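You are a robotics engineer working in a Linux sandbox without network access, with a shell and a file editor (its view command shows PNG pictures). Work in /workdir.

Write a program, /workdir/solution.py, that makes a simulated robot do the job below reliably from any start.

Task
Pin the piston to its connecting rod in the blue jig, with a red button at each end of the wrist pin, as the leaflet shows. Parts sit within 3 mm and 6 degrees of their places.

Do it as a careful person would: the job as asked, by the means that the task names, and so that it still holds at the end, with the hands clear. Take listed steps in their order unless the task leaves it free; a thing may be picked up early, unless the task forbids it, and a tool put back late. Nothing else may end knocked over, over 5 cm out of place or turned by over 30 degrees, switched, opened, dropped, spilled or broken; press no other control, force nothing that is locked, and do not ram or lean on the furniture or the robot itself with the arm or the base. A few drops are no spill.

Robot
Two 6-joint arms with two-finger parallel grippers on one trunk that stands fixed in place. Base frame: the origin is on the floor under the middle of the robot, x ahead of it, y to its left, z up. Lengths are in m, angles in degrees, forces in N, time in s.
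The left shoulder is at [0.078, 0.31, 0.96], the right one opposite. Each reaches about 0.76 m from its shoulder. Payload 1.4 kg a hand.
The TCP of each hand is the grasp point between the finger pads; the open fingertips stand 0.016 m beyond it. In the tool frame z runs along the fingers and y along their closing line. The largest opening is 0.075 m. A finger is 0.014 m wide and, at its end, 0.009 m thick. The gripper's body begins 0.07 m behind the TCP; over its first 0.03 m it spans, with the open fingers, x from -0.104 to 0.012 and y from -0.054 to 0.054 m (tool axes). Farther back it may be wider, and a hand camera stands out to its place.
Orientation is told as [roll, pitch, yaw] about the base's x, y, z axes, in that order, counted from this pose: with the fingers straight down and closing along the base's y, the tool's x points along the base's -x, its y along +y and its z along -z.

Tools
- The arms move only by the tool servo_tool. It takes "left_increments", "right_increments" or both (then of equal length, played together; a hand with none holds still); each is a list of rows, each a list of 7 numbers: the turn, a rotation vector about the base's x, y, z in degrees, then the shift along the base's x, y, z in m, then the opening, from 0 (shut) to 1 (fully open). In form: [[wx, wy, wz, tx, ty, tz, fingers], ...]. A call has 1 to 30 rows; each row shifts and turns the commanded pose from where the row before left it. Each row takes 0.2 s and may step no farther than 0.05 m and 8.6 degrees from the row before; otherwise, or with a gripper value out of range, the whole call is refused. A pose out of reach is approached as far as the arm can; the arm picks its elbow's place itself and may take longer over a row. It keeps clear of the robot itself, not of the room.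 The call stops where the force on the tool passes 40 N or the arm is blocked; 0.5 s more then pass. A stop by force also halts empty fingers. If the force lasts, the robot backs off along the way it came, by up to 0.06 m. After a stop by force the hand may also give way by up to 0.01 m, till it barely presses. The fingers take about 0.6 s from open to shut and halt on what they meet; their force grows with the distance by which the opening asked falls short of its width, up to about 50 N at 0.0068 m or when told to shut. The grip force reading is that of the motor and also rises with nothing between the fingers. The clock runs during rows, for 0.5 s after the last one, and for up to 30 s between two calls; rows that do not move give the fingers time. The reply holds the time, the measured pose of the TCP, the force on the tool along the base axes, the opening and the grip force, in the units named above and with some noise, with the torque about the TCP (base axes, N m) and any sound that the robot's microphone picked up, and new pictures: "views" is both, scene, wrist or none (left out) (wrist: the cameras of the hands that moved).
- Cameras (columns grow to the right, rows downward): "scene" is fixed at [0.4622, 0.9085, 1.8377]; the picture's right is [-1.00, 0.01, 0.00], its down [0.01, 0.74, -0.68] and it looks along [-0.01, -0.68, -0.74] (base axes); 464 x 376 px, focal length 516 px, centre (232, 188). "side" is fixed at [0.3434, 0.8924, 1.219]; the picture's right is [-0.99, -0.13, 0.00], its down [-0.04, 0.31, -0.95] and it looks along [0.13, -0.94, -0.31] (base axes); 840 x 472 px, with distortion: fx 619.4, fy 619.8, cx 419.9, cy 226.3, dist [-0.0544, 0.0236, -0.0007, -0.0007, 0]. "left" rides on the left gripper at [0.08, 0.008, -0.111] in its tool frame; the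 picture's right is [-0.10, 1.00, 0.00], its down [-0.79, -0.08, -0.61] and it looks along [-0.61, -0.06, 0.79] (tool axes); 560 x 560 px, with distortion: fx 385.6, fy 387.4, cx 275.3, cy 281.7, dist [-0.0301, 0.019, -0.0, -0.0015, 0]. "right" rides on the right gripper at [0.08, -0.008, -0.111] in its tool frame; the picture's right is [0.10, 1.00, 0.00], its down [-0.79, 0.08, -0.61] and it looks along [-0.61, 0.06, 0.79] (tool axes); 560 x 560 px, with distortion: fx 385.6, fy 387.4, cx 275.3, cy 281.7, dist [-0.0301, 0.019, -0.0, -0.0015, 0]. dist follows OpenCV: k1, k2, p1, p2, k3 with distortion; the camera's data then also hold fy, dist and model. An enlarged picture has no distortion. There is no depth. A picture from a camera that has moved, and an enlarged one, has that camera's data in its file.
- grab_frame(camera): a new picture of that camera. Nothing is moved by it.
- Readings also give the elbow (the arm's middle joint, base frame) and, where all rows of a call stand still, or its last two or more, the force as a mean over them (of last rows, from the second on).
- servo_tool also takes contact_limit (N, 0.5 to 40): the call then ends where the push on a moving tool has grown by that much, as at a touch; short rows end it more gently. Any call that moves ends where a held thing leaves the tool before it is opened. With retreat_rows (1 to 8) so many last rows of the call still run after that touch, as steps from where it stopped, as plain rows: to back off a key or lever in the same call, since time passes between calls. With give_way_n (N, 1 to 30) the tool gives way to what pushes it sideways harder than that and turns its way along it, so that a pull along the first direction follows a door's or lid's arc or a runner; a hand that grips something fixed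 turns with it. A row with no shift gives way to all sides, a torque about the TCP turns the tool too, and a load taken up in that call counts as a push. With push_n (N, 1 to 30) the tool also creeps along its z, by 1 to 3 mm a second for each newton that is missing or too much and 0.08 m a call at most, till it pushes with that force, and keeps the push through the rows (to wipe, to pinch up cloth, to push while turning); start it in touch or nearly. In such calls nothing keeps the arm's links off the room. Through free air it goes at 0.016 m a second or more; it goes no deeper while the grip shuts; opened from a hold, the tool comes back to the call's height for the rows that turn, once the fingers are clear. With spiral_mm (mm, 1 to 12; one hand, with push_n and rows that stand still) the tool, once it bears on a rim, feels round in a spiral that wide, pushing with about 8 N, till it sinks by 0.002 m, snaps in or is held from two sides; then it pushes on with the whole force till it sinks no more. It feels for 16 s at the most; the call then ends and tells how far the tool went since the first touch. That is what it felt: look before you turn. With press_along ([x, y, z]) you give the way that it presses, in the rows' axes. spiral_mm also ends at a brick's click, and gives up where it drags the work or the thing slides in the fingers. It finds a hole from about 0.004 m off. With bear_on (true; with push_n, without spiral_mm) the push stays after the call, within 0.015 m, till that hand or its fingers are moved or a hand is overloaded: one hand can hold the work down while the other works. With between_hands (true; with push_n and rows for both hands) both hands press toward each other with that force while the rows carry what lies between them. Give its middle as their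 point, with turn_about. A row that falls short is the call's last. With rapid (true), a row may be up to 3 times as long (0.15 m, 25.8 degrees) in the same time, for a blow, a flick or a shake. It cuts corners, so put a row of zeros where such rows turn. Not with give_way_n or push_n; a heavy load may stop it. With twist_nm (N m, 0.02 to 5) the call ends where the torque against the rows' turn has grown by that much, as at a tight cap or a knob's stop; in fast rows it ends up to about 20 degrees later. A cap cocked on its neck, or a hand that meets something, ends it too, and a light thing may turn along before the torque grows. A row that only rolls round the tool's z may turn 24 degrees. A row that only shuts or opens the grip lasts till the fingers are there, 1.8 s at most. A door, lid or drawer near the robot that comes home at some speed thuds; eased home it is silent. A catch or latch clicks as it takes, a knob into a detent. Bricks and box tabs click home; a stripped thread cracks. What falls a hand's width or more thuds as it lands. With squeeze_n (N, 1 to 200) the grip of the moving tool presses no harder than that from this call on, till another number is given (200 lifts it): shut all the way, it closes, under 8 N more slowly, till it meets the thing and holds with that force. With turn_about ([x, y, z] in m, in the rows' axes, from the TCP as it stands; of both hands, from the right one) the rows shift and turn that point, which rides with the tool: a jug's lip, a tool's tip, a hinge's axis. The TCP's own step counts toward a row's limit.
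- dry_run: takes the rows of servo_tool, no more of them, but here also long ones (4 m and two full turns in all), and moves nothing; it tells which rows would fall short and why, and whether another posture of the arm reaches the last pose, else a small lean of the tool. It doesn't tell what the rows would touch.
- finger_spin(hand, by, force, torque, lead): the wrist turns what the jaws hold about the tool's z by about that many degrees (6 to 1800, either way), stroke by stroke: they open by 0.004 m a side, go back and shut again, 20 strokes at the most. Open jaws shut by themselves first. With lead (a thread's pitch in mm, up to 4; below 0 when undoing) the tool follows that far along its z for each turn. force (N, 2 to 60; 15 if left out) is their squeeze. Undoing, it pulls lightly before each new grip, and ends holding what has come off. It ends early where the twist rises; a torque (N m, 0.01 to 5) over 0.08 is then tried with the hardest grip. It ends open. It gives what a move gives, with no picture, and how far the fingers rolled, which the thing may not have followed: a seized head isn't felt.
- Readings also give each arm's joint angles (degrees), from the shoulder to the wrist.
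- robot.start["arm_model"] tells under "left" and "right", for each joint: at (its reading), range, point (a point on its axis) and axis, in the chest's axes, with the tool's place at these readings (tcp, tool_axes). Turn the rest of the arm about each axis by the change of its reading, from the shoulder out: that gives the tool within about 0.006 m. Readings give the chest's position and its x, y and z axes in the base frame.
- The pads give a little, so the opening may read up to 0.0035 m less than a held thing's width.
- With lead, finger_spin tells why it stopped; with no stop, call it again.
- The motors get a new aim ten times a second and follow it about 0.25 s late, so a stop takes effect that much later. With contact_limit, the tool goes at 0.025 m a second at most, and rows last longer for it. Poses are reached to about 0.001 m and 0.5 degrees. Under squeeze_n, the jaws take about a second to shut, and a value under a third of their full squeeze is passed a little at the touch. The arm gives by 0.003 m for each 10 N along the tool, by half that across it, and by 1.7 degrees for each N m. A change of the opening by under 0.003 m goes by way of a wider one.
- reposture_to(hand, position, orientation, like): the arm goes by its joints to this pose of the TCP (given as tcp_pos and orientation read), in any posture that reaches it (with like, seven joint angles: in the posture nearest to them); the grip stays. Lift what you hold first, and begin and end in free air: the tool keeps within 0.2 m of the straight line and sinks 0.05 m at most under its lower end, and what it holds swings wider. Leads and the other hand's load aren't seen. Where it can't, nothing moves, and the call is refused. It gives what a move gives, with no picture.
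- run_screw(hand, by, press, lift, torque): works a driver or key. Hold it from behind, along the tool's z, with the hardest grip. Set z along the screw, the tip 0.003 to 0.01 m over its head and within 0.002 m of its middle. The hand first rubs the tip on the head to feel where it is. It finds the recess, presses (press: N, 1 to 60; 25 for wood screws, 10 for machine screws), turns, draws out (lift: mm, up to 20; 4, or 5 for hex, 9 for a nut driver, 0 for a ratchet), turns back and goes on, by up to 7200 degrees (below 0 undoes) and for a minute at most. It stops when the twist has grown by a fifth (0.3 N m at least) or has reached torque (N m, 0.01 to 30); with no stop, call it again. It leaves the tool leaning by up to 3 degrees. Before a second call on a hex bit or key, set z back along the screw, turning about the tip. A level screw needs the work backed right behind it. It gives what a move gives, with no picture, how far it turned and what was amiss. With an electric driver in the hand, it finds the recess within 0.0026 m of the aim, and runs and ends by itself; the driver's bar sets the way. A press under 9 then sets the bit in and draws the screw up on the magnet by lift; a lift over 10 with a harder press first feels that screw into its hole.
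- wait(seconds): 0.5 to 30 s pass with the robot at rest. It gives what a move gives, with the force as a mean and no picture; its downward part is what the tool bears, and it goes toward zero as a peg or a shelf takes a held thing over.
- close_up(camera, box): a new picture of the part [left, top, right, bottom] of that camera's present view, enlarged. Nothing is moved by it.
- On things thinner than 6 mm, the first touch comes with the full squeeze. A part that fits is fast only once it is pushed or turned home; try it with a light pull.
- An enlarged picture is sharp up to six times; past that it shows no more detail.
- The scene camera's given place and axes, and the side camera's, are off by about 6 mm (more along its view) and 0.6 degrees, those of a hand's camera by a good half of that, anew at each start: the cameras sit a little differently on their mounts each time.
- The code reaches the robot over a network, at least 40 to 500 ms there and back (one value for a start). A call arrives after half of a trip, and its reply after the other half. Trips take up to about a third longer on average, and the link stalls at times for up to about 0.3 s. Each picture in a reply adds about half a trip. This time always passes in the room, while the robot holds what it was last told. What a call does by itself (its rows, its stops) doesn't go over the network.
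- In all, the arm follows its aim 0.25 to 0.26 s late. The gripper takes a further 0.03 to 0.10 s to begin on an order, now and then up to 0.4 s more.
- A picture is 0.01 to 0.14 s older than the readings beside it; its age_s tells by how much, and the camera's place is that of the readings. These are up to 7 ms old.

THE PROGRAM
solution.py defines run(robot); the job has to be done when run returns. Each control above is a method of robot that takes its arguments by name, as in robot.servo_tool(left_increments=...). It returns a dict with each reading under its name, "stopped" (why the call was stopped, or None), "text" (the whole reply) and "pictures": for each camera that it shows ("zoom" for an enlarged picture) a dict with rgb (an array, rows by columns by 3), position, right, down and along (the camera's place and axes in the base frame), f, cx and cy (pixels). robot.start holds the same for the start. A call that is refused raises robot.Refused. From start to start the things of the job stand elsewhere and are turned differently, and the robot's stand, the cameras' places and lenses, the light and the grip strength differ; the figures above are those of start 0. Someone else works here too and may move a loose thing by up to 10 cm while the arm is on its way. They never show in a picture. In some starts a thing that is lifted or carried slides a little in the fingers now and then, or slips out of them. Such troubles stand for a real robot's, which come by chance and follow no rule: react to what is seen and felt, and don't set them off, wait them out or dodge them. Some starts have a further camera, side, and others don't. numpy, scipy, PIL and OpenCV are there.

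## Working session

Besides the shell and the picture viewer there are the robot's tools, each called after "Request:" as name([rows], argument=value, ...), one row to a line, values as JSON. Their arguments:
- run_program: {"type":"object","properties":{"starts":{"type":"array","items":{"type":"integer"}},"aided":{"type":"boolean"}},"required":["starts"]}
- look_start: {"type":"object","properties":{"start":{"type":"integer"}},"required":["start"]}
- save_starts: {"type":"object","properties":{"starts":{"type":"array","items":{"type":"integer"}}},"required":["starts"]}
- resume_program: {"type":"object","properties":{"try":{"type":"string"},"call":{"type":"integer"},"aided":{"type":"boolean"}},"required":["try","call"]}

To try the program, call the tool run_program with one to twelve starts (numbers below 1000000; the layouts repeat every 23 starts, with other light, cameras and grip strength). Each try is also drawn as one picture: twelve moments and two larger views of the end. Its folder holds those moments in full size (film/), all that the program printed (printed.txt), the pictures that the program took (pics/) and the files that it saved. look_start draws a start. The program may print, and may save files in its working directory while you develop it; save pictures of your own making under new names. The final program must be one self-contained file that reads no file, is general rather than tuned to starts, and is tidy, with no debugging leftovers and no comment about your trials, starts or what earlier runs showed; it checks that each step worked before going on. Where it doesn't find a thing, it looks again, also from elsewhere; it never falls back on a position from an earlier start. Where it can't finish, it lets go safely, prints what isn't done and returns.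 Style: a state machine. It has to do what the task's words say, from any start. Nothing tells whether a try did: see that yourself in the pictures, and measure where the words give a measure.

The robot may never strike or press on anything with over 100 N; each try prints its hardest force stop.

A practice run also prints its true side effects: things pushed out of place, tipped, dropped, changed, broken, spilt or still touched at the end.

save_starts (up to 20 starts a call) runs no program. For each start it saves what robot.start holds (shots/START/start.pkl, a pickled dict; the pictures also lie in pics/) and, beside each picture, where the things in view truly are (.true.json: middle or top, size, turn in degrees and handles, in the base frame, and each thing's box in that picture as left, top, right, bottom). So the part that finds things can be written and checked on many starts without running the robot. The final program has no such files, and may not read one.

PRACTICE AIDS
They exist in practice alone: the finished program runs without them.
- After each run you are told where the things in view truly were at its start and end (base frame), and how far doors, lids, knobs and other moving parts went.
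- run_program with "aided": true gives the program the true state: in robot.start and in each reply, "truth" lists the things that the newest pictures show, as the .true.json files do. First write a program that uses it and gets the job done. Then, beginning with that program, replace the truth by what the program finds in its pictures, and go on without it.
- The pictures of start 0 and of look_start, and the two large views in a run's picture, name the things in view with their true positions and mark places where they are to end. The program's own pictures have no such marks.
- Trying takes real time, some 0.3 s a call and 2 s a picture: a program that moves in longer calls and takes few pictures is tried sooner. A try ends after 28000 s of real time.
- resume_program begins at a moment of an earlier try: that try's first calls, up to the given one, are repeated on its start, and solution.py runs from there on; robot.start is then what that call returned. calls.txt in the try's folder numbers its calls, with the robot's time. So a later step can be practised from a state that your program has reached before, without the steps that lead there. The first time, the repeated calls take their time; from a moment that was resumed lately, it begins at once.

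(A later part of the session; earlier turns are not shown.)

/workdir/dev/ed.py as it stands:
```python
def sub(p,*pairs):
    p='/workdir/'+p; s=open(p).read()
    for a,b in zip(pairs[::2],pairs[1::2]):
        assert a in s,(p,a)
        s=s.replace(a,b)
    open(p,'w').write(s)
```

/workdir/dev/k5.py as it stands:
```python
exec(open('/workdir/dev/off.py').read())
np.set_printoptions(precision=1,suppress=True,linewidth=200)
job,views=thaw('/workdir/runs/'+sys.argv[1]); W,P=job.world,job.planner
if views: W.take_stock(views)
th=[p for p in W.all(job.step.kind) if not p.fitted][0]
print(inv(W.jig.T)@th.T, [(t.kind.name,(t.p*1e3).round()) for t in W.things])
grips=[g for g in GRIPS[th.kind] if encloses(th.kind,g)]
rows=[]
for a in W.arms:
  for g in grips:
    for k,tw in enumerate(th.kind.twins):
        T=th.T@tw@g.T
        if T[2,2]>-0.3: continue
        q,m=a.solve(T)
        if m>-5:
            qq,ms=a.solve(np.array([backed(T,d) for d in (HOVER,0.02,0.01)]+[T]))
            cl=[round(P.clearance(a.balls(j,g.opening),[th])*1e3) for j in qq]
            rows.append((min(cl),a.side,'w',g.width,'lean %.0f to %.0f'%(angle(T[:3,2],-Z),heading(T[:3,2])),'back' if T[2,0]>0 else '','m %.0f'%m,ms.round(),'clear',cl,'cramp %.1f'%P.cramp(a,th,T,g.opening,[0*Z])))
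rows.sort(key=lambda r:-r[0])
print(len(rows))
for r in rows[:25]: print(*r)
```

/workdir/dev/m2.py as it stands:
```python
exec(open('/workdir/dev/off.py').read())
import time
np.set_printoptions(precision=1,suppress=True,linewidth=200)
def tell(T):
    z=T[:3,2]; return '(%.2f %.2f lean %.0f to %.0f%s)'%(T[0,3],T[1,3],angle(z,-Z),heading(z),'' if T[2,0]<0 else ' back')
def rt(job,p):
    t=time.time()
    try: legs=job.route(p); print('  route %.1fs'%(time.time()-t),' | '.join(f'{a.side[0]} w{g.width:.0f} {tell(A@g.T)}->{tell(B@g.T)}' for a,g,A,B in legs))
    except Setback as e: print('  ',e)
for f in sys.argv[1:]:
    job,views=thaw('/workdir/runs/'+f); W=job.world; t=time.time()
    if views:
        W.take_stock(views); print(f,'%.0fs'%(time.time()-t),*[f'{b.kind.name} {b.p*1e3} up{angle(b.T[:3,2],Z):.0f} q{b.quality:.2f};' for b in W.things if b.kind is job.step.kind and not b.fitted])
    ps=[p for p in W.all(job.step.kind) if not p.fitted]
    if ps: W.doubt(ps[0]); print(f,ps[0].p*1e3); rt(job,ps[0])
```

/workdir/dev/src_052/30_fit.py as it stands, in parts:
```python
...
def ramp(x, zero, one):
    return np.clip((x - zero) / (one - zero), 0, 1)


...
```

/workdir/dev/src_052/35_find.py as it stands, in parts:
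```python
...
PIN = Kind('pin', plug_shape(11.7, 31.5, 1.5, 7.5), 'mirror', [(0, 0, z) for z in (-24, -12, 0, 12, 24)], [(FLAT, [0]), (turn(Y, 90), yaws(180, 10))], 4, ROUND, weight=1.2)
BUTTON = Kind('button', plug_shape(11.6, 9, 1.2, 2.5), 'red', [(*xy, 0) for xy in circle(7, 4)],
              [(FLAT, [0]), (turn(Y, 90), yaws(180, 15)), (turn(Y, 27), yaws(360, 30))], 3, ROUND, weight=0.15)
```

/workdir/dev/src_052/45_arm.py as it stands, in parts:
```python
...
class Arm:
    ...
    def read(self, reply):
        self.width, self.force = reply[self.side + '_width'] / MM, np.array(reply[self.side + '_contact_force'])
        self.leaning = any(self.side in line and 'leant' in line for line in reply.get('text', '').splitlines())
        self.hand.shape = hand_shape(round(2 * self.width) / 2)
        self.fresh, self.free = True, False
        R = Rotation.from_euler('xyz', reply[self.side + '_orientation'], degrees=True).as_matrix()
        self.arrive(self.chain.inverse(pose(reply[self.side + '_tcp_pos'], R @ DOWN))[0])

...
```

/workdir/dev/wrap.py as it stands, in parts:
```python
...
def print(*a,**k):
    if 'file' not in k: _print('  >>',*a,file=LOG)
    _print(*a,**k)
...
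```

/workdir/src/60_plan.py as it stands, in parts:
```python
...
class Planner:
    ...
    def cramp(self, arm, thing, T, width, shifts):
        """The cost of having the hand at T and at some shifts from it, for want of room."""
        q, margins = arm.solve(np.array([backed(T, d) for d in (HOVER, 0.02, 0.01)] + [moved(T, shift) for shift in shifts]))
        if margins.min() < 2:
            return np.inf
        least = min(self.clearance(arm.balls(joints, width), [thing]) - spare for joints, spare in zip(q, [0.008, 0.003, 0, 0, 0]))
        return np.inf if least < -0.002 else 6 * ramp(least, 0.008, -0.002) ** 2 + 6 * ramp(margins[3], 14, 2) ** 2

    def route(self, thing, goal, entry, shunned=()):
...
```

```bash
cd /workdir; export OMP_NUM_THREADS=1; sed -i "s/cl=\[round(P.clearance(a.balls(j,g.opening),\[th\])\*1e3) for j in qq\]/cl=[round(P.clearance(a.balls(j,g.opening),[th])*1e3) for j in qq]; b=a.balls(qq[-1],g.opening); who={t.kind.name:(round((t.distance(b[:,:3])-b[:,3]).min()*1e3),(apply(inv(T),b[(t.distance(b[:,:3])-b[:,3]).argmin(),:3])*1e3).round().tolist()) for t in W.things if t is not th and (t.distance(b[:,:3])-b[:,3]).min()<0.002}/; s/,'cramp %.1f'/,who,'cramp %.1f'/" dev/k5.py; timeout 300 python3 dev/k5.py 052_start283/sv_339.pkl | head -22 | cut -c1-250; python3 - <<'E'
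exec(open('/workdir/dev/off.py').read())
print(len(BUTTON.twins),len(PIN.twins))
E
```

```text
[[-0.1  0.3 -0.9  0.1]
 [ 0.  -0.9 -0.3 -0. ]
 [-1.  -0.   0.1  0. ]
 [ 0.   0.   0.   1. ]] [('jig', array([555., 180., 730.])), ('strip', array([406., 160., 731.])), ('rod', array([555., 179., 793.])), ('piston', array([556., 178., 794.])), ('cradle', array([406., 304., 730.])), ('button', array([555., 179., 754.]))
208
-4 left w 18 lean 47 to 21  m 42 [41. 42. 42. 42.] clear [8, 2, -2, -4] {'jig': (2, [6.0, -23.0, 16.0]), 'rod': (-4, [-41.0, -25.0, -1.0]), 'piston': (1, [-46.0, 34.0, -27.0])} cramp inf
-4 left w 18 lean 47 to 21  m 42 [41. 42. 42. 42.] clear [8, 2, -2, -4] {'jig': (2, [6.0, -23.0, 16.0]), 'rod': (-4, [-41.0, -25.0, -1.0]), 'piston': (1, [-46.0, 34.0, -27.0])} cramp inf
-4 right w 18 lean 47 to 21  m 22 [29. 25. 23. 22.] clear [8, 2, -2, -4] {'jig': (2, [6.0, -23.0, 16.0]), 'rod': (-4, [-41.0, -25.0, -1.0]), 'piston': (1, [-46.0, 34.0, -27.0])} cramp inf
-4 right w 18 lean 47 to 21  m 22 [29. 25. 23. 22.] clear [8, 2, -2, -4] {'jig': (2, [6.0, -23.0, 16.0]), 'rod': (-4, [-41.0, -25.0, -1.0]), 'piston': (1, [-46.0, 34.0, -27.0])} cramp inf
-4 right w 23.3 lean 47 to 21  m 22 [30. 25. 24. 22.] clear [6, -1, -2, -4] {'jig': (-4, [6.0, 17.0, 16.0]), 'piston': (-2, [-39.0, -17.0, -9.0])} cramp inf
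-4 right w 23.3 lean 47 to 21  m 22 [30. 25. 24. 22.] clear [6, -1, -2, -4] {'jig': (-4, [6.0, 17.0, 16.0]), 'piston': (-2, [-39.0, -17.0, -9.0])} cramp inf
-4 right w 23.3 lean 42 to 63  m 26 [32. 29. 27. 26.] clear [6, -3, -4, -4] {'jig': (-4, [6.0, 20.0, 16.0]), 'rod': (-4, [6.0, -36.0, -18.0]), 'piston': (-1, [-61.0, -36.0, -18.0])} cramp inf
-5 left w 23.3 lean 62 to 20  m 1 [-2. -0.  0.  1.] clear [15, 1, -5, -5] {'jig': (-5, [-1.0, 17.0, 16.0]), 'strip': (-3, [-68.0, 40.0, -85.0]), 'piston': (-2, [-39.0, -30.0, -9.0])} cramp inf
-5 left w 23.3 lean 62 to 20  m 1 [-2. -0.  0.  1.] clear [15, 1, -5, -5] {'jig': (-5, [-1.0, 17.0, 16.0]), 'strip': (-3, [-68.0, 40.0, -85.0]), 'piston': (-2, [-39.0, -30.0, -9.0])} cramp inf
-5 left w 23.3 lean 64 to -44  m 26 [31. 28. 27. 26.] clear [0, -2, -5, -5] {'jig': (-5, [6.0, -20.0, 6.0]), 'piston': (-2, [6.0, 21.0, -36.0])} cramp inf
-5 left w 23.3 lean 59 to -34  m 33 [38. 35. 34. 33.] clear [-1, -2, -4, -5] {'jig': (-5, [-1.0, -20.0, 16.0]), 'piston': (-1, [6.0, 21.0, -27.0])} cramp inf
-5 left w 23.3 lean 54 to -24  m 42 [41. 44. 43. 42.] clear [0, 0, -5, -5] {'jig': (-5, [-1.0, -20.0, 16.0]), 'piston': (1, [6.0, 21.0, -27.0])} cramp inf
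-5 left w 23.3 lean 43 to -33  m 57 [53. 55. 56. 57.] clear [-1, -2, -2, -5] {'jig': (-5, [6.0, -20.0, 16.0]), 'piston': (-2, [4.0, 36.0, -62.0])} cramp inf
-5 left w 23.3 lean 63 to -8  m 26 [30. 27. 27. 26.] clear [9, 0, -5, -5] {'jig': (-5, [-3.0, -20.0, 11.0]), 'strip': (0, [-2.0, -40.0, -85.0])} cramp inf
-5 left w 23.3 lean 50 to -12  m 52 [48. 51. 52. 52.] clear [4, 3, -5, -5] {'jig': (-5, [-1.0, -20.0, 16.0]), 'piston': (1, [6.0, 42.0, -36.0])} cramp inf
-5 left w 23.3 lean 38 to -20  m 62 [60. 62. 62. 62.] clear [3, 1, 0, -5] {'jig': (-5, [-9.0, -29.0, 16.0]), 'rod': (1, [-41.0, 31.0, -1.0]), 'piston': (1, [6.0, 46.0, -54.0])} cramp inf
-5 left w 23.3 lean 62 to 3  m 37 [42. 39. 38. 37.] clear [14, 1, -5, -5] {'jig': (-5, [-12.0, -20.0, 11.0])} cramp inf
48 48
```

```bash
cd /workdir; export OMP_NUM_THREADS=1; python3 - <<'E'
import sys; sys.path.insert(0,'dev')
from ed import sub
sub('src/60_plan.py',
'''        return np.inf if least < -0.002 else 6 * ramp(least, 0.008, -0.002) ** 2 + 6 * ramp(margins[3], 14, 2) ** 2
''','''        brushing = 0 if least > -0.002 else 60 if least > -0.005 else np.inf  # a last resort
        return brushing + 6 * ramp(least, 0.008, -0.002) ** 2 + 6 * ramp(margins[3], 14, 2) ** 2
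''')
E
dev/mk.sh '{}';  timeout 400 python3 dev/m2.py 052_start283/sv_339.pkl 052_start290/sv_0*.pkl 2>&1 | tail; cat src/10_geom.py | head -120
```

```text
built 2337 {}
052_start283/sv_339.pkl 18s button [522.2 128.2 752.6] up87 q0.00;
052_start283/sv_339.pkl [522.2 128.2 752.6]
  route 9.7s r w23 (0.52 0.12 lean 47 to 21)->(0.49 -0.26 lean 0 to -0 back) | r w23 (0.49 -0.26 lean 25 to -90 back)->(0.55 0.17 lean 66 to 60)
052_start290/sv_0*.pkl 12s button [361.9 160.5 736.4] up2 q0.79; button [574.2 132.9 751.1] up9 q0.00;
052_start290/sv_0*.pkl [361.9 160.5 736.4]
  route 0.9s l w23 (0.36 0.16 lean 37 to 11)->(0.61 0.13 lean 35 to -15)
import copy
import functools
import itertools

import cv2
import numpy as np
from scipy import ndimage
from scipy.spatial.distance import cdist
from scipy.spatial.transform import Rotation

MM = 1e-3
X, Y, Z = np.eye(3)


class Setback(Exception):
    """A step did not go as meant."""


# ---------------------------------------------------------------- poses

def unit(v):
    return v / np.maximum(np.linalg.norm(v, axis=-1, keepdims=True), 1e-12)


def turn(axis, degrees):
    return cv2.Rodrigues(unit(np.asarray(axis, float)) * np.radians(degrees))[0]


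def rotvec(R):
    return Rotation.from_matrix(R).as_rotvec()


def square_up(R):
    u, _, vt = np.linalg.svd(R)
    return u @ vt


def pose(p=(0, 0, 0), R=None):
    T = np.eye(4)
    T[:3, 3] = p
    if R is not None:
        T[:3, :3] = R
    return T


def inv(T):
    return pose(-T[:3, :3].T @ T[:3, 3], T[:3, :3].T)


def apply(T, points):
    return np.asarray(points) @ T[:3, :3].T + T[:3, 3]


def moved(T, step):
    """T shifted by step[:3] and turned by step[3:] about its own origin."""
    step = np.r_[step, np.zeros(6 - len(step))]
    return pose(T[:3, 3] + step[:3], cv2.Rodrigues(step[3:])[0] @ T[:3, :3])


def gap(A, B):
    """The step that takes pose A to pose B."""
    return np.r_[B[:3, 3] - A[:3, 3], rotvec(B[:3, :3] @ A[:3, :3].T)]


def swing(a, b):
    """The smallest rotation that takes direction a to direction b."""
    axis = np.cross(a, b)
    if np.linalg.norm(axis) < 1e-9:
        return np.eye(3) if a @ b > 0 else turn(np.cross(a, [0.6, 0.48, 0.64]), 180)
    return turn(axis, np.degrees(np.arctan2(np.linalg.norm(axis), a @ b)))


def angle(a, b):
    return np.degrees(np.arccos(np.clip(unit(a) @ unit(b), -1, 1)))


def heading(v):
    return np.degrees(np.arctan2(v[1], v[0]))


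def wrap(degrees, period=360):
    return (degrees + period / 2) % period - period / 2


def spread(shift_mm, turn_degrees):
    """A covariance of a pose from its standard deviations."""
    return np.diag(np.r_[np.ones(3) * shift_mm * MM, np.radians(np.ones(3) * turn_degrees)] ** 2)


def hinged(cov, lever):
    """The same covariance for an origin that lies at lever from the centre of the turns."""
    J = np.eye(6)
    J[:3, 3:] = np.cross(np.eye(3), lever).T
    return J @ cov @ J.T


# ---------------------------------------------------------------- shapes

def circle(r, n=48, centre=(0, 0), span=None):
    a = np.arange(n) * 2 * np.pi / n if span is None else np.radians(np.linspace(*span, n))
    return np.c_[centre[0] + r * np.cos(a), centre[1] + r * np.sin(a)]


def rectangle(x0, x1, y0, y1, r=0.0):
    if r == 0:
        return np.array([[x1, y1], [x0, y1], [x0, y0], [x1, y0]], float)
    corners = rectangle(x0 + r, x1 - r, y0 + r, y1 - r)
    return np.vstack([circle(r, 4, c, (90 * i, 90 * i + 90)) for i, c in enumerate(corners)])


def ring(outline, level, axis=2):
    return np.insert(np.asarray(outline, float), axis, level, axis=1)


class Shape:
    """Edges for matching pictures and convex solids for hiding and clearance. Built in mm."""

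    def __init__(self, skin=-0.3):
        self.skin = skin * MM
        self.edge_list, self.solid_list, self.corner_list = [], [], []
```

```bash
cd /workdir; sed -n 120,219p src/10_geom.py; cat src/40_kin.py
```

```text
        self.edge_list, self.solid_list, self.corner_list = [], [], []

    def loft(self, rings, edges=True, solid=True):
        P = np.array(rings, float) * MM
        Q = np.roll(P, -1, 1)
        area = np.cross(P[0] - P[0].mean(0), Q[0] - P[0].mean(0)).sum(0)
        sign = np.sign(area @ (P[-1].mean(0) - P[0].mean(0)))
        sides = unit(sign * np.cross(Q[1:] - P[:-1], P[1:] - Q[:-1]))
        cap = np.broadcast_to(unit(sign * area), (1, *P.shape[1:]))
        N = np.concatenate([-cap, sides, cap])
        if edges:
            for group in ((P, Q, N[:-1], N[1:]), (P[:-1], P[1:], np.roll(sides, 1, 1), sides)):
                self.edge_list.append(np.stack(group, -2).reshape(-1, 4, 3))
        if solid:
            normals = np.vstack([N[0, :1], N[-1, :1], sides.reshape(-1, 3)])
            self.solid_list.append(np.c_[normals, (P.reshape(-1, 3) @ normals.T).max(0)])
            self.corner_list.append(P.reshape(-1, 3))
        return self

    def prism(self, outline, low, high, axis=2, **flags):
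        return self.loft([ring(outline, low, axis), ring(outline, high, axis)], **flags)

    def box(self, x0, x1, y0, y1, z0, z1, r=0.0, **flags):
        if r == 0:
            return self.prism(rectangle(x0, x1, y0, y1), z0, z1, **flags)
        steps = [(r * (1 - np.sin(a)), r * (1 - np.cos(a))) for a in np.radians([5, 30, 60, 90])]
        levels = [(i, z0 + h) for i, h in steps] + [(i, z1 - h) for i, h in steps[::-1]]
        rings = [ring(rectangle(x0 + i, x1 - i, y0 + i, y1 - i, r - i), z) for i, z in levels]
        i = 0.45 * r
        return self.loft(rings, solid=False).box(x0 + i, x1 - i, y0 + i, y1 - i, z0 + i, z1 - i, edges=False)

    def lathe(self, profile, centre=(0, 0), axis=2, n=48, **flags):
        return self.loft([ring(circle(r, n, centre), h, axis) for r, h in profile], **flags)

    def line(self, points, normals, every=1):
        """An outline drawn on a face; one that tells little is matched only at every so many of its pieces."""
        P = np.array(points, float) * MM
        N = np.broadcast_to(normals, P.shape)
        self.edge_list.append(np.stack([P, np.roll(P, -1, 0), N, 0 * N], 1)[::every])
        return self

    def done(self):
        E = np.concatenate(self.edge_list)
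        self.a, self.b, self.n1, self.n2 = E.transpose(1, 0, 2)
        self.drawn = ~self.n2.any(1)
        self.crease = (self.n1 * self.n2).sum(1) < np.cos(np.radians(33))
        self.planes = np.vstack(self.solid_list)
        self.firsts = np.cumsum([0] + [len(s) for s in self.solid_list[:-1]])
        self.corners = np.vstack(self.corner_list)
        self.middle = (self.corners.min(0) + self.corners.max(0)) / 2
        self.radius = np.linalg.norm(self.corners - self.middle, axis=1).max()
        return self

    def facing(self, eye):
        """The edges that would show from the eye if nothing stood before them."""
        sight = unit(eye - (self.a + self.b) / 2)
        front1, front2 = (self.n1 * sight).sum(1), (self.n2 * sight).sum(1)
        return np.flatnonzero(np.where(self.drawn, front1 > 0.15, ((front1 > 0) != (front2 > 0)) | self.crease & (front1 > 0)))

    def distance(self, points):
        """A lower bound of the distance to the solids; negative inside."""
        d = points @ self.planes[:, :3].T - self.planes[:, 3]
        return np.maximum.reduceat(d, self.firsts, 1).min(1)

    def hides(self, points, eye, skin=0.15 * MM):
        """Whether the solids, shrunk by skin, stand between each point and the eye."""
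        ray = eye - points
        along = np.clip(((self.middle - points) * ray).sum(1) / (ray * ray).sum(1), 0, 1)
        near = np.linalg.norm(points + along[:, None] * ray - self.middle, axis=1) < self.radius - min(skin, 0)
        hidden = np.zeros(len(points), bool)
        if near.any():
            planes = self.planes.astype(np.float32)
            a = points[near].astype(np.float32) @ planes[:, :3].T - (planes[:, 3] - np.float32(skin))
            b = (self.planes[:, :3] @ eye - self.planes[:, 3] + skin).astype(np.float32)
            with np.errstate(divide='ignore', invalid='ignore'):
                t = a / (a - b)
            enter = np.maximum.reduceat(np.where(a > 0, np.where(b > 0, 2, t), 0), self.firsts, 1)
            leave = np.minimum.reduceat(np.where((b > 0) & (a <= 0), t, 1), self.firsts, 1)
            hidden[near] = (enter < leave).any(1)
        return hidden


class Balls:
    """A rough shape made of balls (x, y, z, radius; in m)."""

    skin = 0.0

    def __init__(self, balls):
        self.centres, self.radii = balls[:, :3], balls[:, 3]
        self.middle = self.centres.mean(0)
        self.radius = (np.linalg.norm(self.centres - self.middle, axis=1) + self.radii).max()

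    def distance(self, points):
        return (np.linalg.norm(points[:, None] - self.centres, axis=2) - self.radii).min(1)

    def hides(self, points, eye, skin):
        ray, offset = points - eye, self.centres - eye
        square = (ray * ray).sum(1, keepdims=True)
        along = np.clip(ray @ offset.T / square, 0, 1)
        return ((offset ** 2).sum(1) - along * (2 * ray @ offset.T - along * square) < self.radii ** 2).any(1)


# ---------------------------------------------------------------- kinematics

class Chain:
    """The six live joints of an arm: a turret, three parallel hinges and two crossed wrist axes."""

    def __init__(self, start, side):
        model = start['arm_model'][side]
        limits = np.radians(model['range'])
        self.live = np.flatnonzero(limits[:, 1] > limits[:, 0])
        self.limits = limits[self.live]
        chest = pose(start['chest position'], np.array(start['chest axes']).T)
        self.points = apply(chest, np.array(model['point'])[self.live])
        self.axes = unit(np.array(model['axis'])[self.live] @ chest[:3, :3].T)
        self.tool = chest @ pose(model['tcp'], square_up(np.array(model['tool_axes']).T))
        self.tool, self.points, self.axes = self.forward(-np.radians(model['at'])[self.live])
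        self.axes = np.round(self.axes)
        self.points[1:, 1] = self.points[0, 1]
        self.points[4:] = self.points[5]
        self.wrist = apply(inv(self.tool), self.points[5])

    def forward(self, q):
        """The tool's pose and each joint's point and axis."""
        T, points, axes = np.eye(4), [], []
        for point, axis, a in zip(self.points, self.axes, q):
            points.append(apply(T, point))
            axes.append(T[:3, :3] @ axis)
            R = cv2.Rodrigues(axis * a)[0]
            T = T @ pose(point - R @ point, R)
        return T @ self.tool, np.array(points), np.array(axes)

    def inverse(self, T, offsets=0.0):
        """Joint readings for one or many poses, and their margin: degrees from a limit, or steps of 2.2 mm from full stretch."""
        wrist = T[..., :3, :3] @ self.wrist + T[..., :3, 3]
        out = wrist - self.points[0]
        yaw = np.arctan2(out[..., 1], out[..., 0])
        back = Rotation.from_rotvec(-np.multiply.outer(yaw.ravel(), Z)).as_matrix().reshape(*yaw.shape, 3, 3)
        R, roll = back @ T[..., :3, :3] @ self.tool[:3, :3].T, self.axes[5]
        sign = np.cross(roll, self.axes[4])[2]
        v, u = sign * R @ roll, sign * roll @ R
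        pitch = np.arctan2(-v[..., 0], -v[..., 2]) % (2 * np.pi)
        flat = (self.points - self.points[0]) @ [1j, 0, 1]
        upper, fore, hand = np.diff(flat[1:5])
        span = out[..., 2] + 1j * np.hypot(out[..., 0], out[..., 1]) - hand * np.exp(1j * pitch) - flat[1]
        bend = np.arccos(np.clip((abs(span) ** 2 - abs(upper) ** 2 - abs(fore) ** 2) / abs(2 * upper * fore), -1, 1))
        elbow = bend + np.angle(upper / fore)
        shoulder = np.angle(span / (upper + fore * np.exp(1j * elbow)))
        q = np.stack([yaw * self.axes[0, 2], shoulder, elbow, pitch - shoulder - elbow, np.arccos(np.clip(sign * v @ roll, -1, 1)),
                      np.arctan2(-u @ np.cross(roll, Z), u[..., 2])], -1) - offsets
        room = np.minimum(q - self.limits[:, 0], self.limits[:, 1] - q).min(-1)
        room = np.degrees(np.minimum(room, np.pi / 2 - abs(q[..., 4] - np.pi / 2) - 0.25))
        return q, np.minimum(room, (abs(upper) + abs(fore) - abs(span) - 3 * MM) / (2.2 * MM))


class Joints(Node):
    """The tool's pose by the joint readings q and their unknown offsets."""

    def __init__(self, arm, parent):
        super().__init__(np.zeros(6), None, parent)
        self.q, self.forward = np.zeros(6), functools.lru_cache(maxsize=32)(arm.forward)

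    @property
    def state(self):
        return self.forward(tuple(self.q + self.owner.value))

    @property
    def local(self):
        return self.state[0]

    def step(self, change):
        self.value = self.value + change

    def towards(self, value):
        return value - self.value

    def slopes(self, points, directions):
        base = self.parent.T
        places, axes = apply(base, self.state[1]), self.state[2] @ base[:3, :3].T
        return np.cross(points, directions) @ axes.T - directions @ np.cross(axes, places).T
```

```bash
cd /workdir; cat src/30_fit.py
```

```text
# ---------------------------------------------------------------- pictures

class Node:
    """A pose told in its parent's frame, and the shape that rides on it."""

    def __init__(self, value, shape=None, parent=None):
        self.value, self.shape, self.parent, self.owner = value, shape, parent, self

    @property
    def local(self):
        return self.owner.value

    def under(self, parent):
        """A node with another parent that goes on sharing this one's value."""
        twin = copy.copy(self)
        twin.parent = parent
        return twin

    @property
    def T(self):
        return self.local if self.parent is None else self.parent.T @ self.local

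    @property
    def p(self):
        return self.T[:3, 3]

    def chain(self):
        return [self] + ([] if self.parent is None else self.parent.chain())

    def step(self, change):
        self.value = moved(self.value, change)

    def towards(self, value):
        return gap(self.value, value)

    def slopes(self, points, directions):
        """How far points that ride on this node go along the directions for each part of a step."""
        axes = np.eye(3) if self.parent is None else self.parent.T[:3, :3]
        return np.hstack([directions @ axes, np.cross(points - self.p, directions) @ axes])

    def frozen(self):
        return Node(self.T, self.shape)

    def distance(self, points):
        return self.shape.distance(apply(inv(self.T), points))

    def hides(self, points, eye, skin=None):
        back = inv(self.T)
        return self.shape.hides(apply(back, points), apply(back, eye), self.shape.skin if skin is None else skin)


def ramp(x, zero, one):
    return np.clip((x - zero) / (one - zero), 0, 1)


def remembered(method):
    def recall(self, key):
        if (method, key) not in self.memory:
            self.memory[method, key] = method(self, key).astype(np.float16)
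        return self.memory[method, key]
    return recall


class View:
    """An undistorted picture, the node of the camera that took it, and the arms that stood in its way."""

    def __init__(self, picture, camera, screens=(), tint=None, zone=(np.zeros(3), np.inf)):
        self.camera, self.screens, self.rgb = camera, list(screens), np.ascontiguousarray(picture['rgb'])
        self.zone = zone  # the ball within which edges are matched
        if tint is not None:
            self.tint = tint
        self.f, self.centre = picture['f'], np.array([picture['cx'], picture['cy']]) - 0.5
        if 'dist' in picture:
            K = np.array([[self.f, 0, self.centre[0]], [0, picture['fy'], self.centre[1]], [0, 0, 1]])
            square = K.copy()
            square[1, 1] = self.f
            self.rgb = cv2.undistort(self.rgb, K, np.array(picture['dist'], float), None, square)
        self.size = np.array(self.rgb.shape[1::-1])
        self.memory, self.unexplained = {}, np.ones(self.rgb.shape[:2], np.float32)

    def without(self, bodies):
        """The same view with the edges of known bodies muted."""
        twin = copy.copy(self)
        twin.memory, twin.unexplained = {}, self.unexplained.copy()
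        for body in bodies:
            outline = Outline(self, body, bodies, 1000)
            for pixel in np.rint(outline.pixels).astype(int).tolist():
                cv2.circle(twin.unexplained, pixel, round(4 * outline.grain), 0, -1)
        return twin

    def project(self, points):
        q = apply(inv(self.camera.T), points)
        return self.centre + self.f * q[..., :2] / np.maximum(q[..., 2:], 1e-3)

    def slopes(self, points, directions):
        """How the points' pixels move along directions of the picture as the points move."""
        C = self.camera.T
        q = apply(inv(C), points)
        depth = np.maximum(q[:, 2:], 1e-3)
        return np.c_[directions, -(directions * q[:, :2] / depth).sum(1)] * self.f / depth @ C[:3, :3].T

    def inside(self, pixels, margin=3):
        return ((pixels >= margin) & (pixels <= self.size - 1 - margin)).all(-1)

    def sees(self, points, screens=()):
        seen = self.inside(self.project(points))
        for screen in (*self.screens, *screens):
            if seen.any():
                seen[seen] = ~screen.hides(points[seen], self.camera.p)
        return seen

    def smooth(self, scale, rows=slice(None), columns=slice(None)):
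        return cv2.GaussianBlur(self.rgb[rows, columns].astype(np.float32), (0, 0), 0.6 * scale)

    def sample(self, image, pixels):
        cells = np.clip(np.rint(pixels), 0, self.size - 1).astype(int)
        return image[cells[..., 1], cells[..., 0]].astype(np.float32)

    def tint(self):
        """The camera's colour cast, read from the grey gripper at the foot of a hand's picture."""
        w, h = self.size
        patch = np.log(self.smooth(2)[-h // 7:, w // 3:2 * w // 3] + 8)
        return np.median(-np.diff(patch).reshape(-1, 2), axis=0)

    @remembered
    def colour(self, name):
        """For each pixel, how well it has the named colour."""
        light = np.log(self.smooth(2) + 8)
        a, b = np.moveaxis(-np.diff(light) - self.tint, 2, 0)
        if name == 'red':
            return ramp(a - np.maximum(b, 0), 0.15, 0.35)
        if name == 'blue':
            return ramp(a + b, -0.15, -0.3)
        if name == 'grey':
            return ramp(a + b, 0.29, 0.21) * ramp(a + b, -0.3, -0.15) * ramp(abs(a), 0.22, 0.13)
        if name == 'wood':
            return ramp(np.hypot(a - 0.125, b - 0.2), 0.11, 0.07)
        bright = ramp(light[..., 1] - np.median(light[..., 1]), -0.8, -0.5)
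        return bright * ramp(a + b, -0.25, -0.1) * ramp(a, 0.3, 0.22) * ramp(b, 0.5, 0.38)

    @remembered
    def edges(self, level):
        """For each of eight directions, how near each cell of level x level pixels is to an edge across it."""
        small = cv2.resize(self.smooth(max(level, 1.5)), None, fx=1 / level, fy=1 / level, interpolation=cv2.INTER_AREA)
        gx, gy = (colour_step(cv2.Sobel(small, -1, *d) / 4, 2 * small) for d in ((1, 0), (0, 1)))
        xx, xy, yy = (gx * gx).sum(2), (gx * gy).sum(2), (gy * gy).sum(2)
        power, facing = xx + yy, np.arctan2(2 * xy, xx - yy)
        strength = power / (power + (0.05 * level ** 0.5) ** 2) * cv2.resize(self.unexplained, power.shape[::-1], interpolation=cv2.INTER_AREA)
        maps = []
        for k in range(8):
            m = (strength * np.maximum(np.cos(facing - k * np.pi / 4), 0) ** 1.5).astype(np.float32)
            maps.append(cv2.GaussianBlur(m, (0, 0), 0.7) - 0.8 * cv2.GaussianBlur(m, (0, 0), 5))
        return np.array(maps) / 0.5

    def evidence(self, level, pixels, normals):
        maps = self.edges(level)
        k = np.rint(np.arctan2(normals[..., 1], normals[..., 0]) * 8 / np.pi).astype(np.int32) % 8
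        u, v = (np.clip((pixels[..., i] + 0.5) / level, 0, maps.shape[2 - i] - 1).astype(np.int32) for i in (0, 1))
        return maps.ravel()[(k * maps.shape[1] + v) * maps.shape[2] + u].astype(np.float32)


def colour_step(difference, total):
    """A change of colour relative to the brightness, with a change of hue counting more than one of shade."""
    step = difference / (total + 50) * 2
    grey = step.mean(-1, keepdims=True)
    return np.concatenate([grey, 1.15 * (step - grey)], -1)


class Outline:
    """Evenly spaced points on those edges of a body that a view can see."""

    def __init__(self, view, body, screens=(), most=300):
        self.view, self.body = view, body
        S, T, eye = body.shape, body.T, view.camera.p
        chosen = S.facing(apply(inv(T), eye))
        ends = view.project(apply(T, np.stack([S.a[chosen], S.b[chosen]])))
        length = np.minimum(np.linalg.norm(ends[1] - ends[0], axis=1), 1500) + 1e-9
        total = np.cumsum(length)
        spacing = max(3, total[-1] / (6 * most))
        marks = np.arange(spacing / 2, total[-1], spacing)
        k = np.searchsorted(total, marks)
        edge, part = chosen[k], 1 - (total[k] - marks) / length[k]
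        local = S.a[edge] + part[:, None] * (S.b - S.a)[edge]
        world = apply(T, local)
        keep = np.flatnonzero(view.inside(view.project(world)) & (np.linalg.norm(world - view.zone[0], axis=1) < view.zone[1]))
        share = len(keep) / max(len(world), 1)
        keep = keep[::1 + len(keep) // (2 * most)]
        keep = keep[~body.hides(world[keep], eye, 0.15 * MM)]
        exposed = len(keep)
        for screen in (*view.screens, *screens):
            if screen is not body:
                keep = keep[~screen.hides(world[keep], eye)]
        self.share = share * len(keep) / max(exposed, 1)
        self.edge, self.part, self.local = edge[keep], part[keep], local[keep]
        self.pixels = view.project(world[keep])
        self.normal = unit((ends[1] - ends[0])[k[keep]])[:, ::-1] * [1, -1]
        self.grain = max(1.0, 0.4 * MM * view.f / np.linalg.norm(apply(T, S.middle) - eye))

    def __len__(self):
        return len(self.local)

    @property
    def points(self):
        return apply(self.body.T, self.local)

    def search(self, reach):
        """Find the picture's strongest edges within reach (pixels) across each point."""
        scale = 1 if reach <= 6 else 2 if reach <= 18 else 4
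        n = int(np.ceil(reach / scale)) + 2
        offsets = np.arange(-n, n + 1) * float(scale)
        line = self.pixels[:, None] + offsets[:, None] * self.normal[:, None]
        along = scale * self.normal[:, None, ::-1] * [1, -1]
        low, high = np.maximum(self.pixels.min(0) - reach - 6 * scale, 0).astype(int), (self.pixels.max(0) + reach + 7 * scale).astype(int)
        patch = self.view.smooth(scale, slice(low[1], high[1]), slice(low[0], high[0]))
        colour = sum(cv2.remap(patch, (line - low + k * along).astype(np.float32), None, cv2.INTER_LINEAR,
                               borderMode=cv2.BORDER_REPLICATE) for k in (-1.5, 0, 1.5)) / 3
        g = np.linalg.norm(colour_step(colour[:, 2:] - colour[:, :-2], colour[:, 2:] + colour[:, :-2]), axis=2)
        left, mid, right = g[:, :-2], g[:, 1:-1], g[:, 2:]
        peak = np.where((mid > left) & (mid >= right) & (mid > 0.025), mid, 0)
        best = np.argsort(-peak, 1)[:, :5]
        shift = 0.5 * (left - right) / np.minimum(left - 2 * mid + right, -1e-9)
        strength = np.take_along_axis(peak, best, 1)
        self.found = np.take_along_axis(offsets[2:-2] + scale * np.clip(shift, -0.5, 0.5), best, 1)
        self.strength = strength ** 2 / (strength ** 2 + 0.07 ** 2) * np.sqrt(strength / (strength[:, :1] + 1e-9))

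    def misfit(self, width):
        """Each point's distance from the edge found for it, and its weight."""
        miss = self.found - ((self.view.project(self.points) - self.pixels) * self.normal).sum(1)[:, None]
        odds = self.strength * np.exp(-0.5 * (miss / width) ** 2)
        total = odds.sum(1)
        return (odds * miss).sum(1) / (total + 1e-9), total / (total + 0.15)

    def agreement(self):
        """The share of the points that lie on an edge of the picture."""
        return float(self.misfit(0.9 * self.grain)[1].mean())


def agreement(outlines, doubt=0.0):
    shares = np.array([o.share for o in outlines])
    return float(shares @ [o.agreement() for o in outlines] / (shares.sum() + doubt)) if outlines else 0.0


# ---------------------------------------------------------------- what is known

class Belief:
    """A set of nodes with their joint covariance, corrected by laying shapes on the edges of pictures."""

    def __init__(self):
        self.nodes, self.P = [], np.zeros((0, 0))
        self.random = np.random.default_rng(0)

    def rows(self, node):
        i = self.nodes.index(node)
        return slice(6 * i, 6 * i + 6)

    def reset(self, node, cov):
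        if node not in self.nodes:
            self.nodes.append(node)
            self.P = np.pad(self.P, (0, 6))
        self.loosen(node, cov, keep=0)

    def loosen(self, node, cov, keep=1.0):
        rows = self.rows(node)
        self.P[rows] *= np.reshape(keep, (-1, 1))
        self.P[:, rows] *= keep
        self.P[rows, rows] += cov

    def drop(self, node):
        if node in self.nodes:
            self.P = np.delete(np.delete(self.P, self.rows(node), 0), self.rows(node), 1)
            self.nodes.remove(node)

    def save(self):
        return [node.value for node in self.nodes], self.P.copy()

    def extended(self, saved):
        """A saved state together with the nodes that have been added since."""
        values, P = self.save()
        P[:len(saved[1]), :len(saved[1])] = saved[1]
        return saved[0] + values[len(saved[0]):], P

    def restore(self, saved):
        self.P = saved[1].copy()
        for node, value in zip(self.nodes, saved[0]):
            node.value = value

    def slopes(self, body, observer, points, directions):
        """How far points of a body go along the directions, as seen from the observer, with each unknown."""
        J = np.zeros((len(points), len(self.P)))
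        for sign, start in ((1, body), (-1, observer)):
            for node in start.chain():
                if node.owner in self.nodes:
                    J[:, self.rows(node.owner)] += sign * node.slopes(points, directions)
        return J

    def pixel_slopes(self, outline, directions):
        points = outline.points
        return self.slopes(outline.body, outline.view.camera, points, outline.view.slopes(points, directions))

    def shift(self, change):
        for node, step in zip(self.nodes, change.reshape(-1, 6)):
            node.step(step)

    def seed(self, outlines):
        """Try many states within the uncertainty and go to the one whose outlines meet most edges."""
        root = np.linalg.cholesky(self.P)
        thin = [slice(None, None, 1 + len(o) // 90) for o in outlines]
        moves = [np.stack([self.pixel_slopes(o, np.tile(d, (len(o), 1)))[t] @ root for d in np.eye(2)], 1)
                 for o, t in zip(outlines, thin)]
        stacked = np.concatenate(moves).reshape(-1, len(root))
        powers, modes = np.linalg.eigh(stacked.T @ stacked / (len(stacked) / 2))
        sizes, modes = np.sqrt(np.maximum(powers[::-1][:8], 1e-12)), modes.T[::-1][:8]
        if sizes[0] < 1.5 * min(o.grain for o in outlines):
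            return
        guesses, width = np.zeros((1, len(modes))), np.full(len(modes), 1.2)
        for count in (4000, 2000, 1000):
            level = int(np.clip(np.ceil((width * sizes).max() / 5), 2, 6))
            trials = guesses[self.random.integers(len(guesses), size=count)] + self.random.normal(0, width, (count, len(modes)))
            score = -0.003 * (trials ** 2).sum(1)
            for o, t, move in zip(outlines, thin, moves):
                pixels = o.pixels[t] + np.einsum('kn,pcn->kpc', trials, move @ modes.T, optimize=True)
                score += o.view.evidence(level, pixels, o.normal[t]).mean(1) / len(outlines)
            guesses, width = trials[np.argsort(-score)[:12]], np.minimum(0.5 * width, 0.8 * level / sizes)
        self.shift(root @ modes.T @ guesses[0])

    def align(self, body, observer, T):
        """Go to the likeliest state in which the observer has the body at T."""
        corners = np.repeat(0.1 * np.eye(3), 3, 0)
        for _ in range(4):
            J = self.slopes(body, observer, apply(body.T, corners), np.tile(np.eye(3), (3, 1)))
            miss = (apply(observer.T @ T, corners[::3]) - apply(body.T, corners[::3])).ravel()
            self.shift(self.P @ J.T @ np.linalg.solve(J @ self.P @ J.T + (0.5 * MM) ** 2 * np.eye(9), miss))

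    def fit(self, views, bodies, screens=(), reaches=(9, 5, 3), prior=None):
        """Correct the state till the bodies' edges lie on those of the views; returns their outlines.

        With prior, a saved state, the present one is only the place to start from."""
        def outlines(most):
            return [o for o in (Outline(view, body, screens, most) for view in views for body in bodies) if len(o) >= 8]

        means, P = prior or self.save()
        H = info = np.linalg.inv(P)
        seen = [] if prior else outlines(150)
        if seen:
            self.seed(seen)
        for reach in reaches:
            seen = outlines(300 if reach == reaches[-1] else 150)
            for o in seen:
                o.search(reach * o.grain)
            slopes = [self.pixel_slopes(o, o.normal) for o in seen]
            for width in np.maximum(reach * np.array([0.45, 0.35, 0.27, 0.2]), 0.8):
                H, g = info.copy(), info @ np.concatenate([n.towards(m) for n, m in zip(self.nodes, means)])
                for o, J in zip(seen, slopes):
                    miss, weight = o.misfit(width * o.grain)
                    weight = weight / (o.grain ** 2 * (0.3 + 0.5 * width ** 2) * max(1, len(o) / 60))
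                    H += J.T @ (J * weight[:, None])
                    g += J.T @ (weight * miss)
                self.shift(np.linalg.solve(H, g))
        self.P = np.linalg.inv(H)
        self.P = (self.P + self.P.T) / 2
        return seen
```

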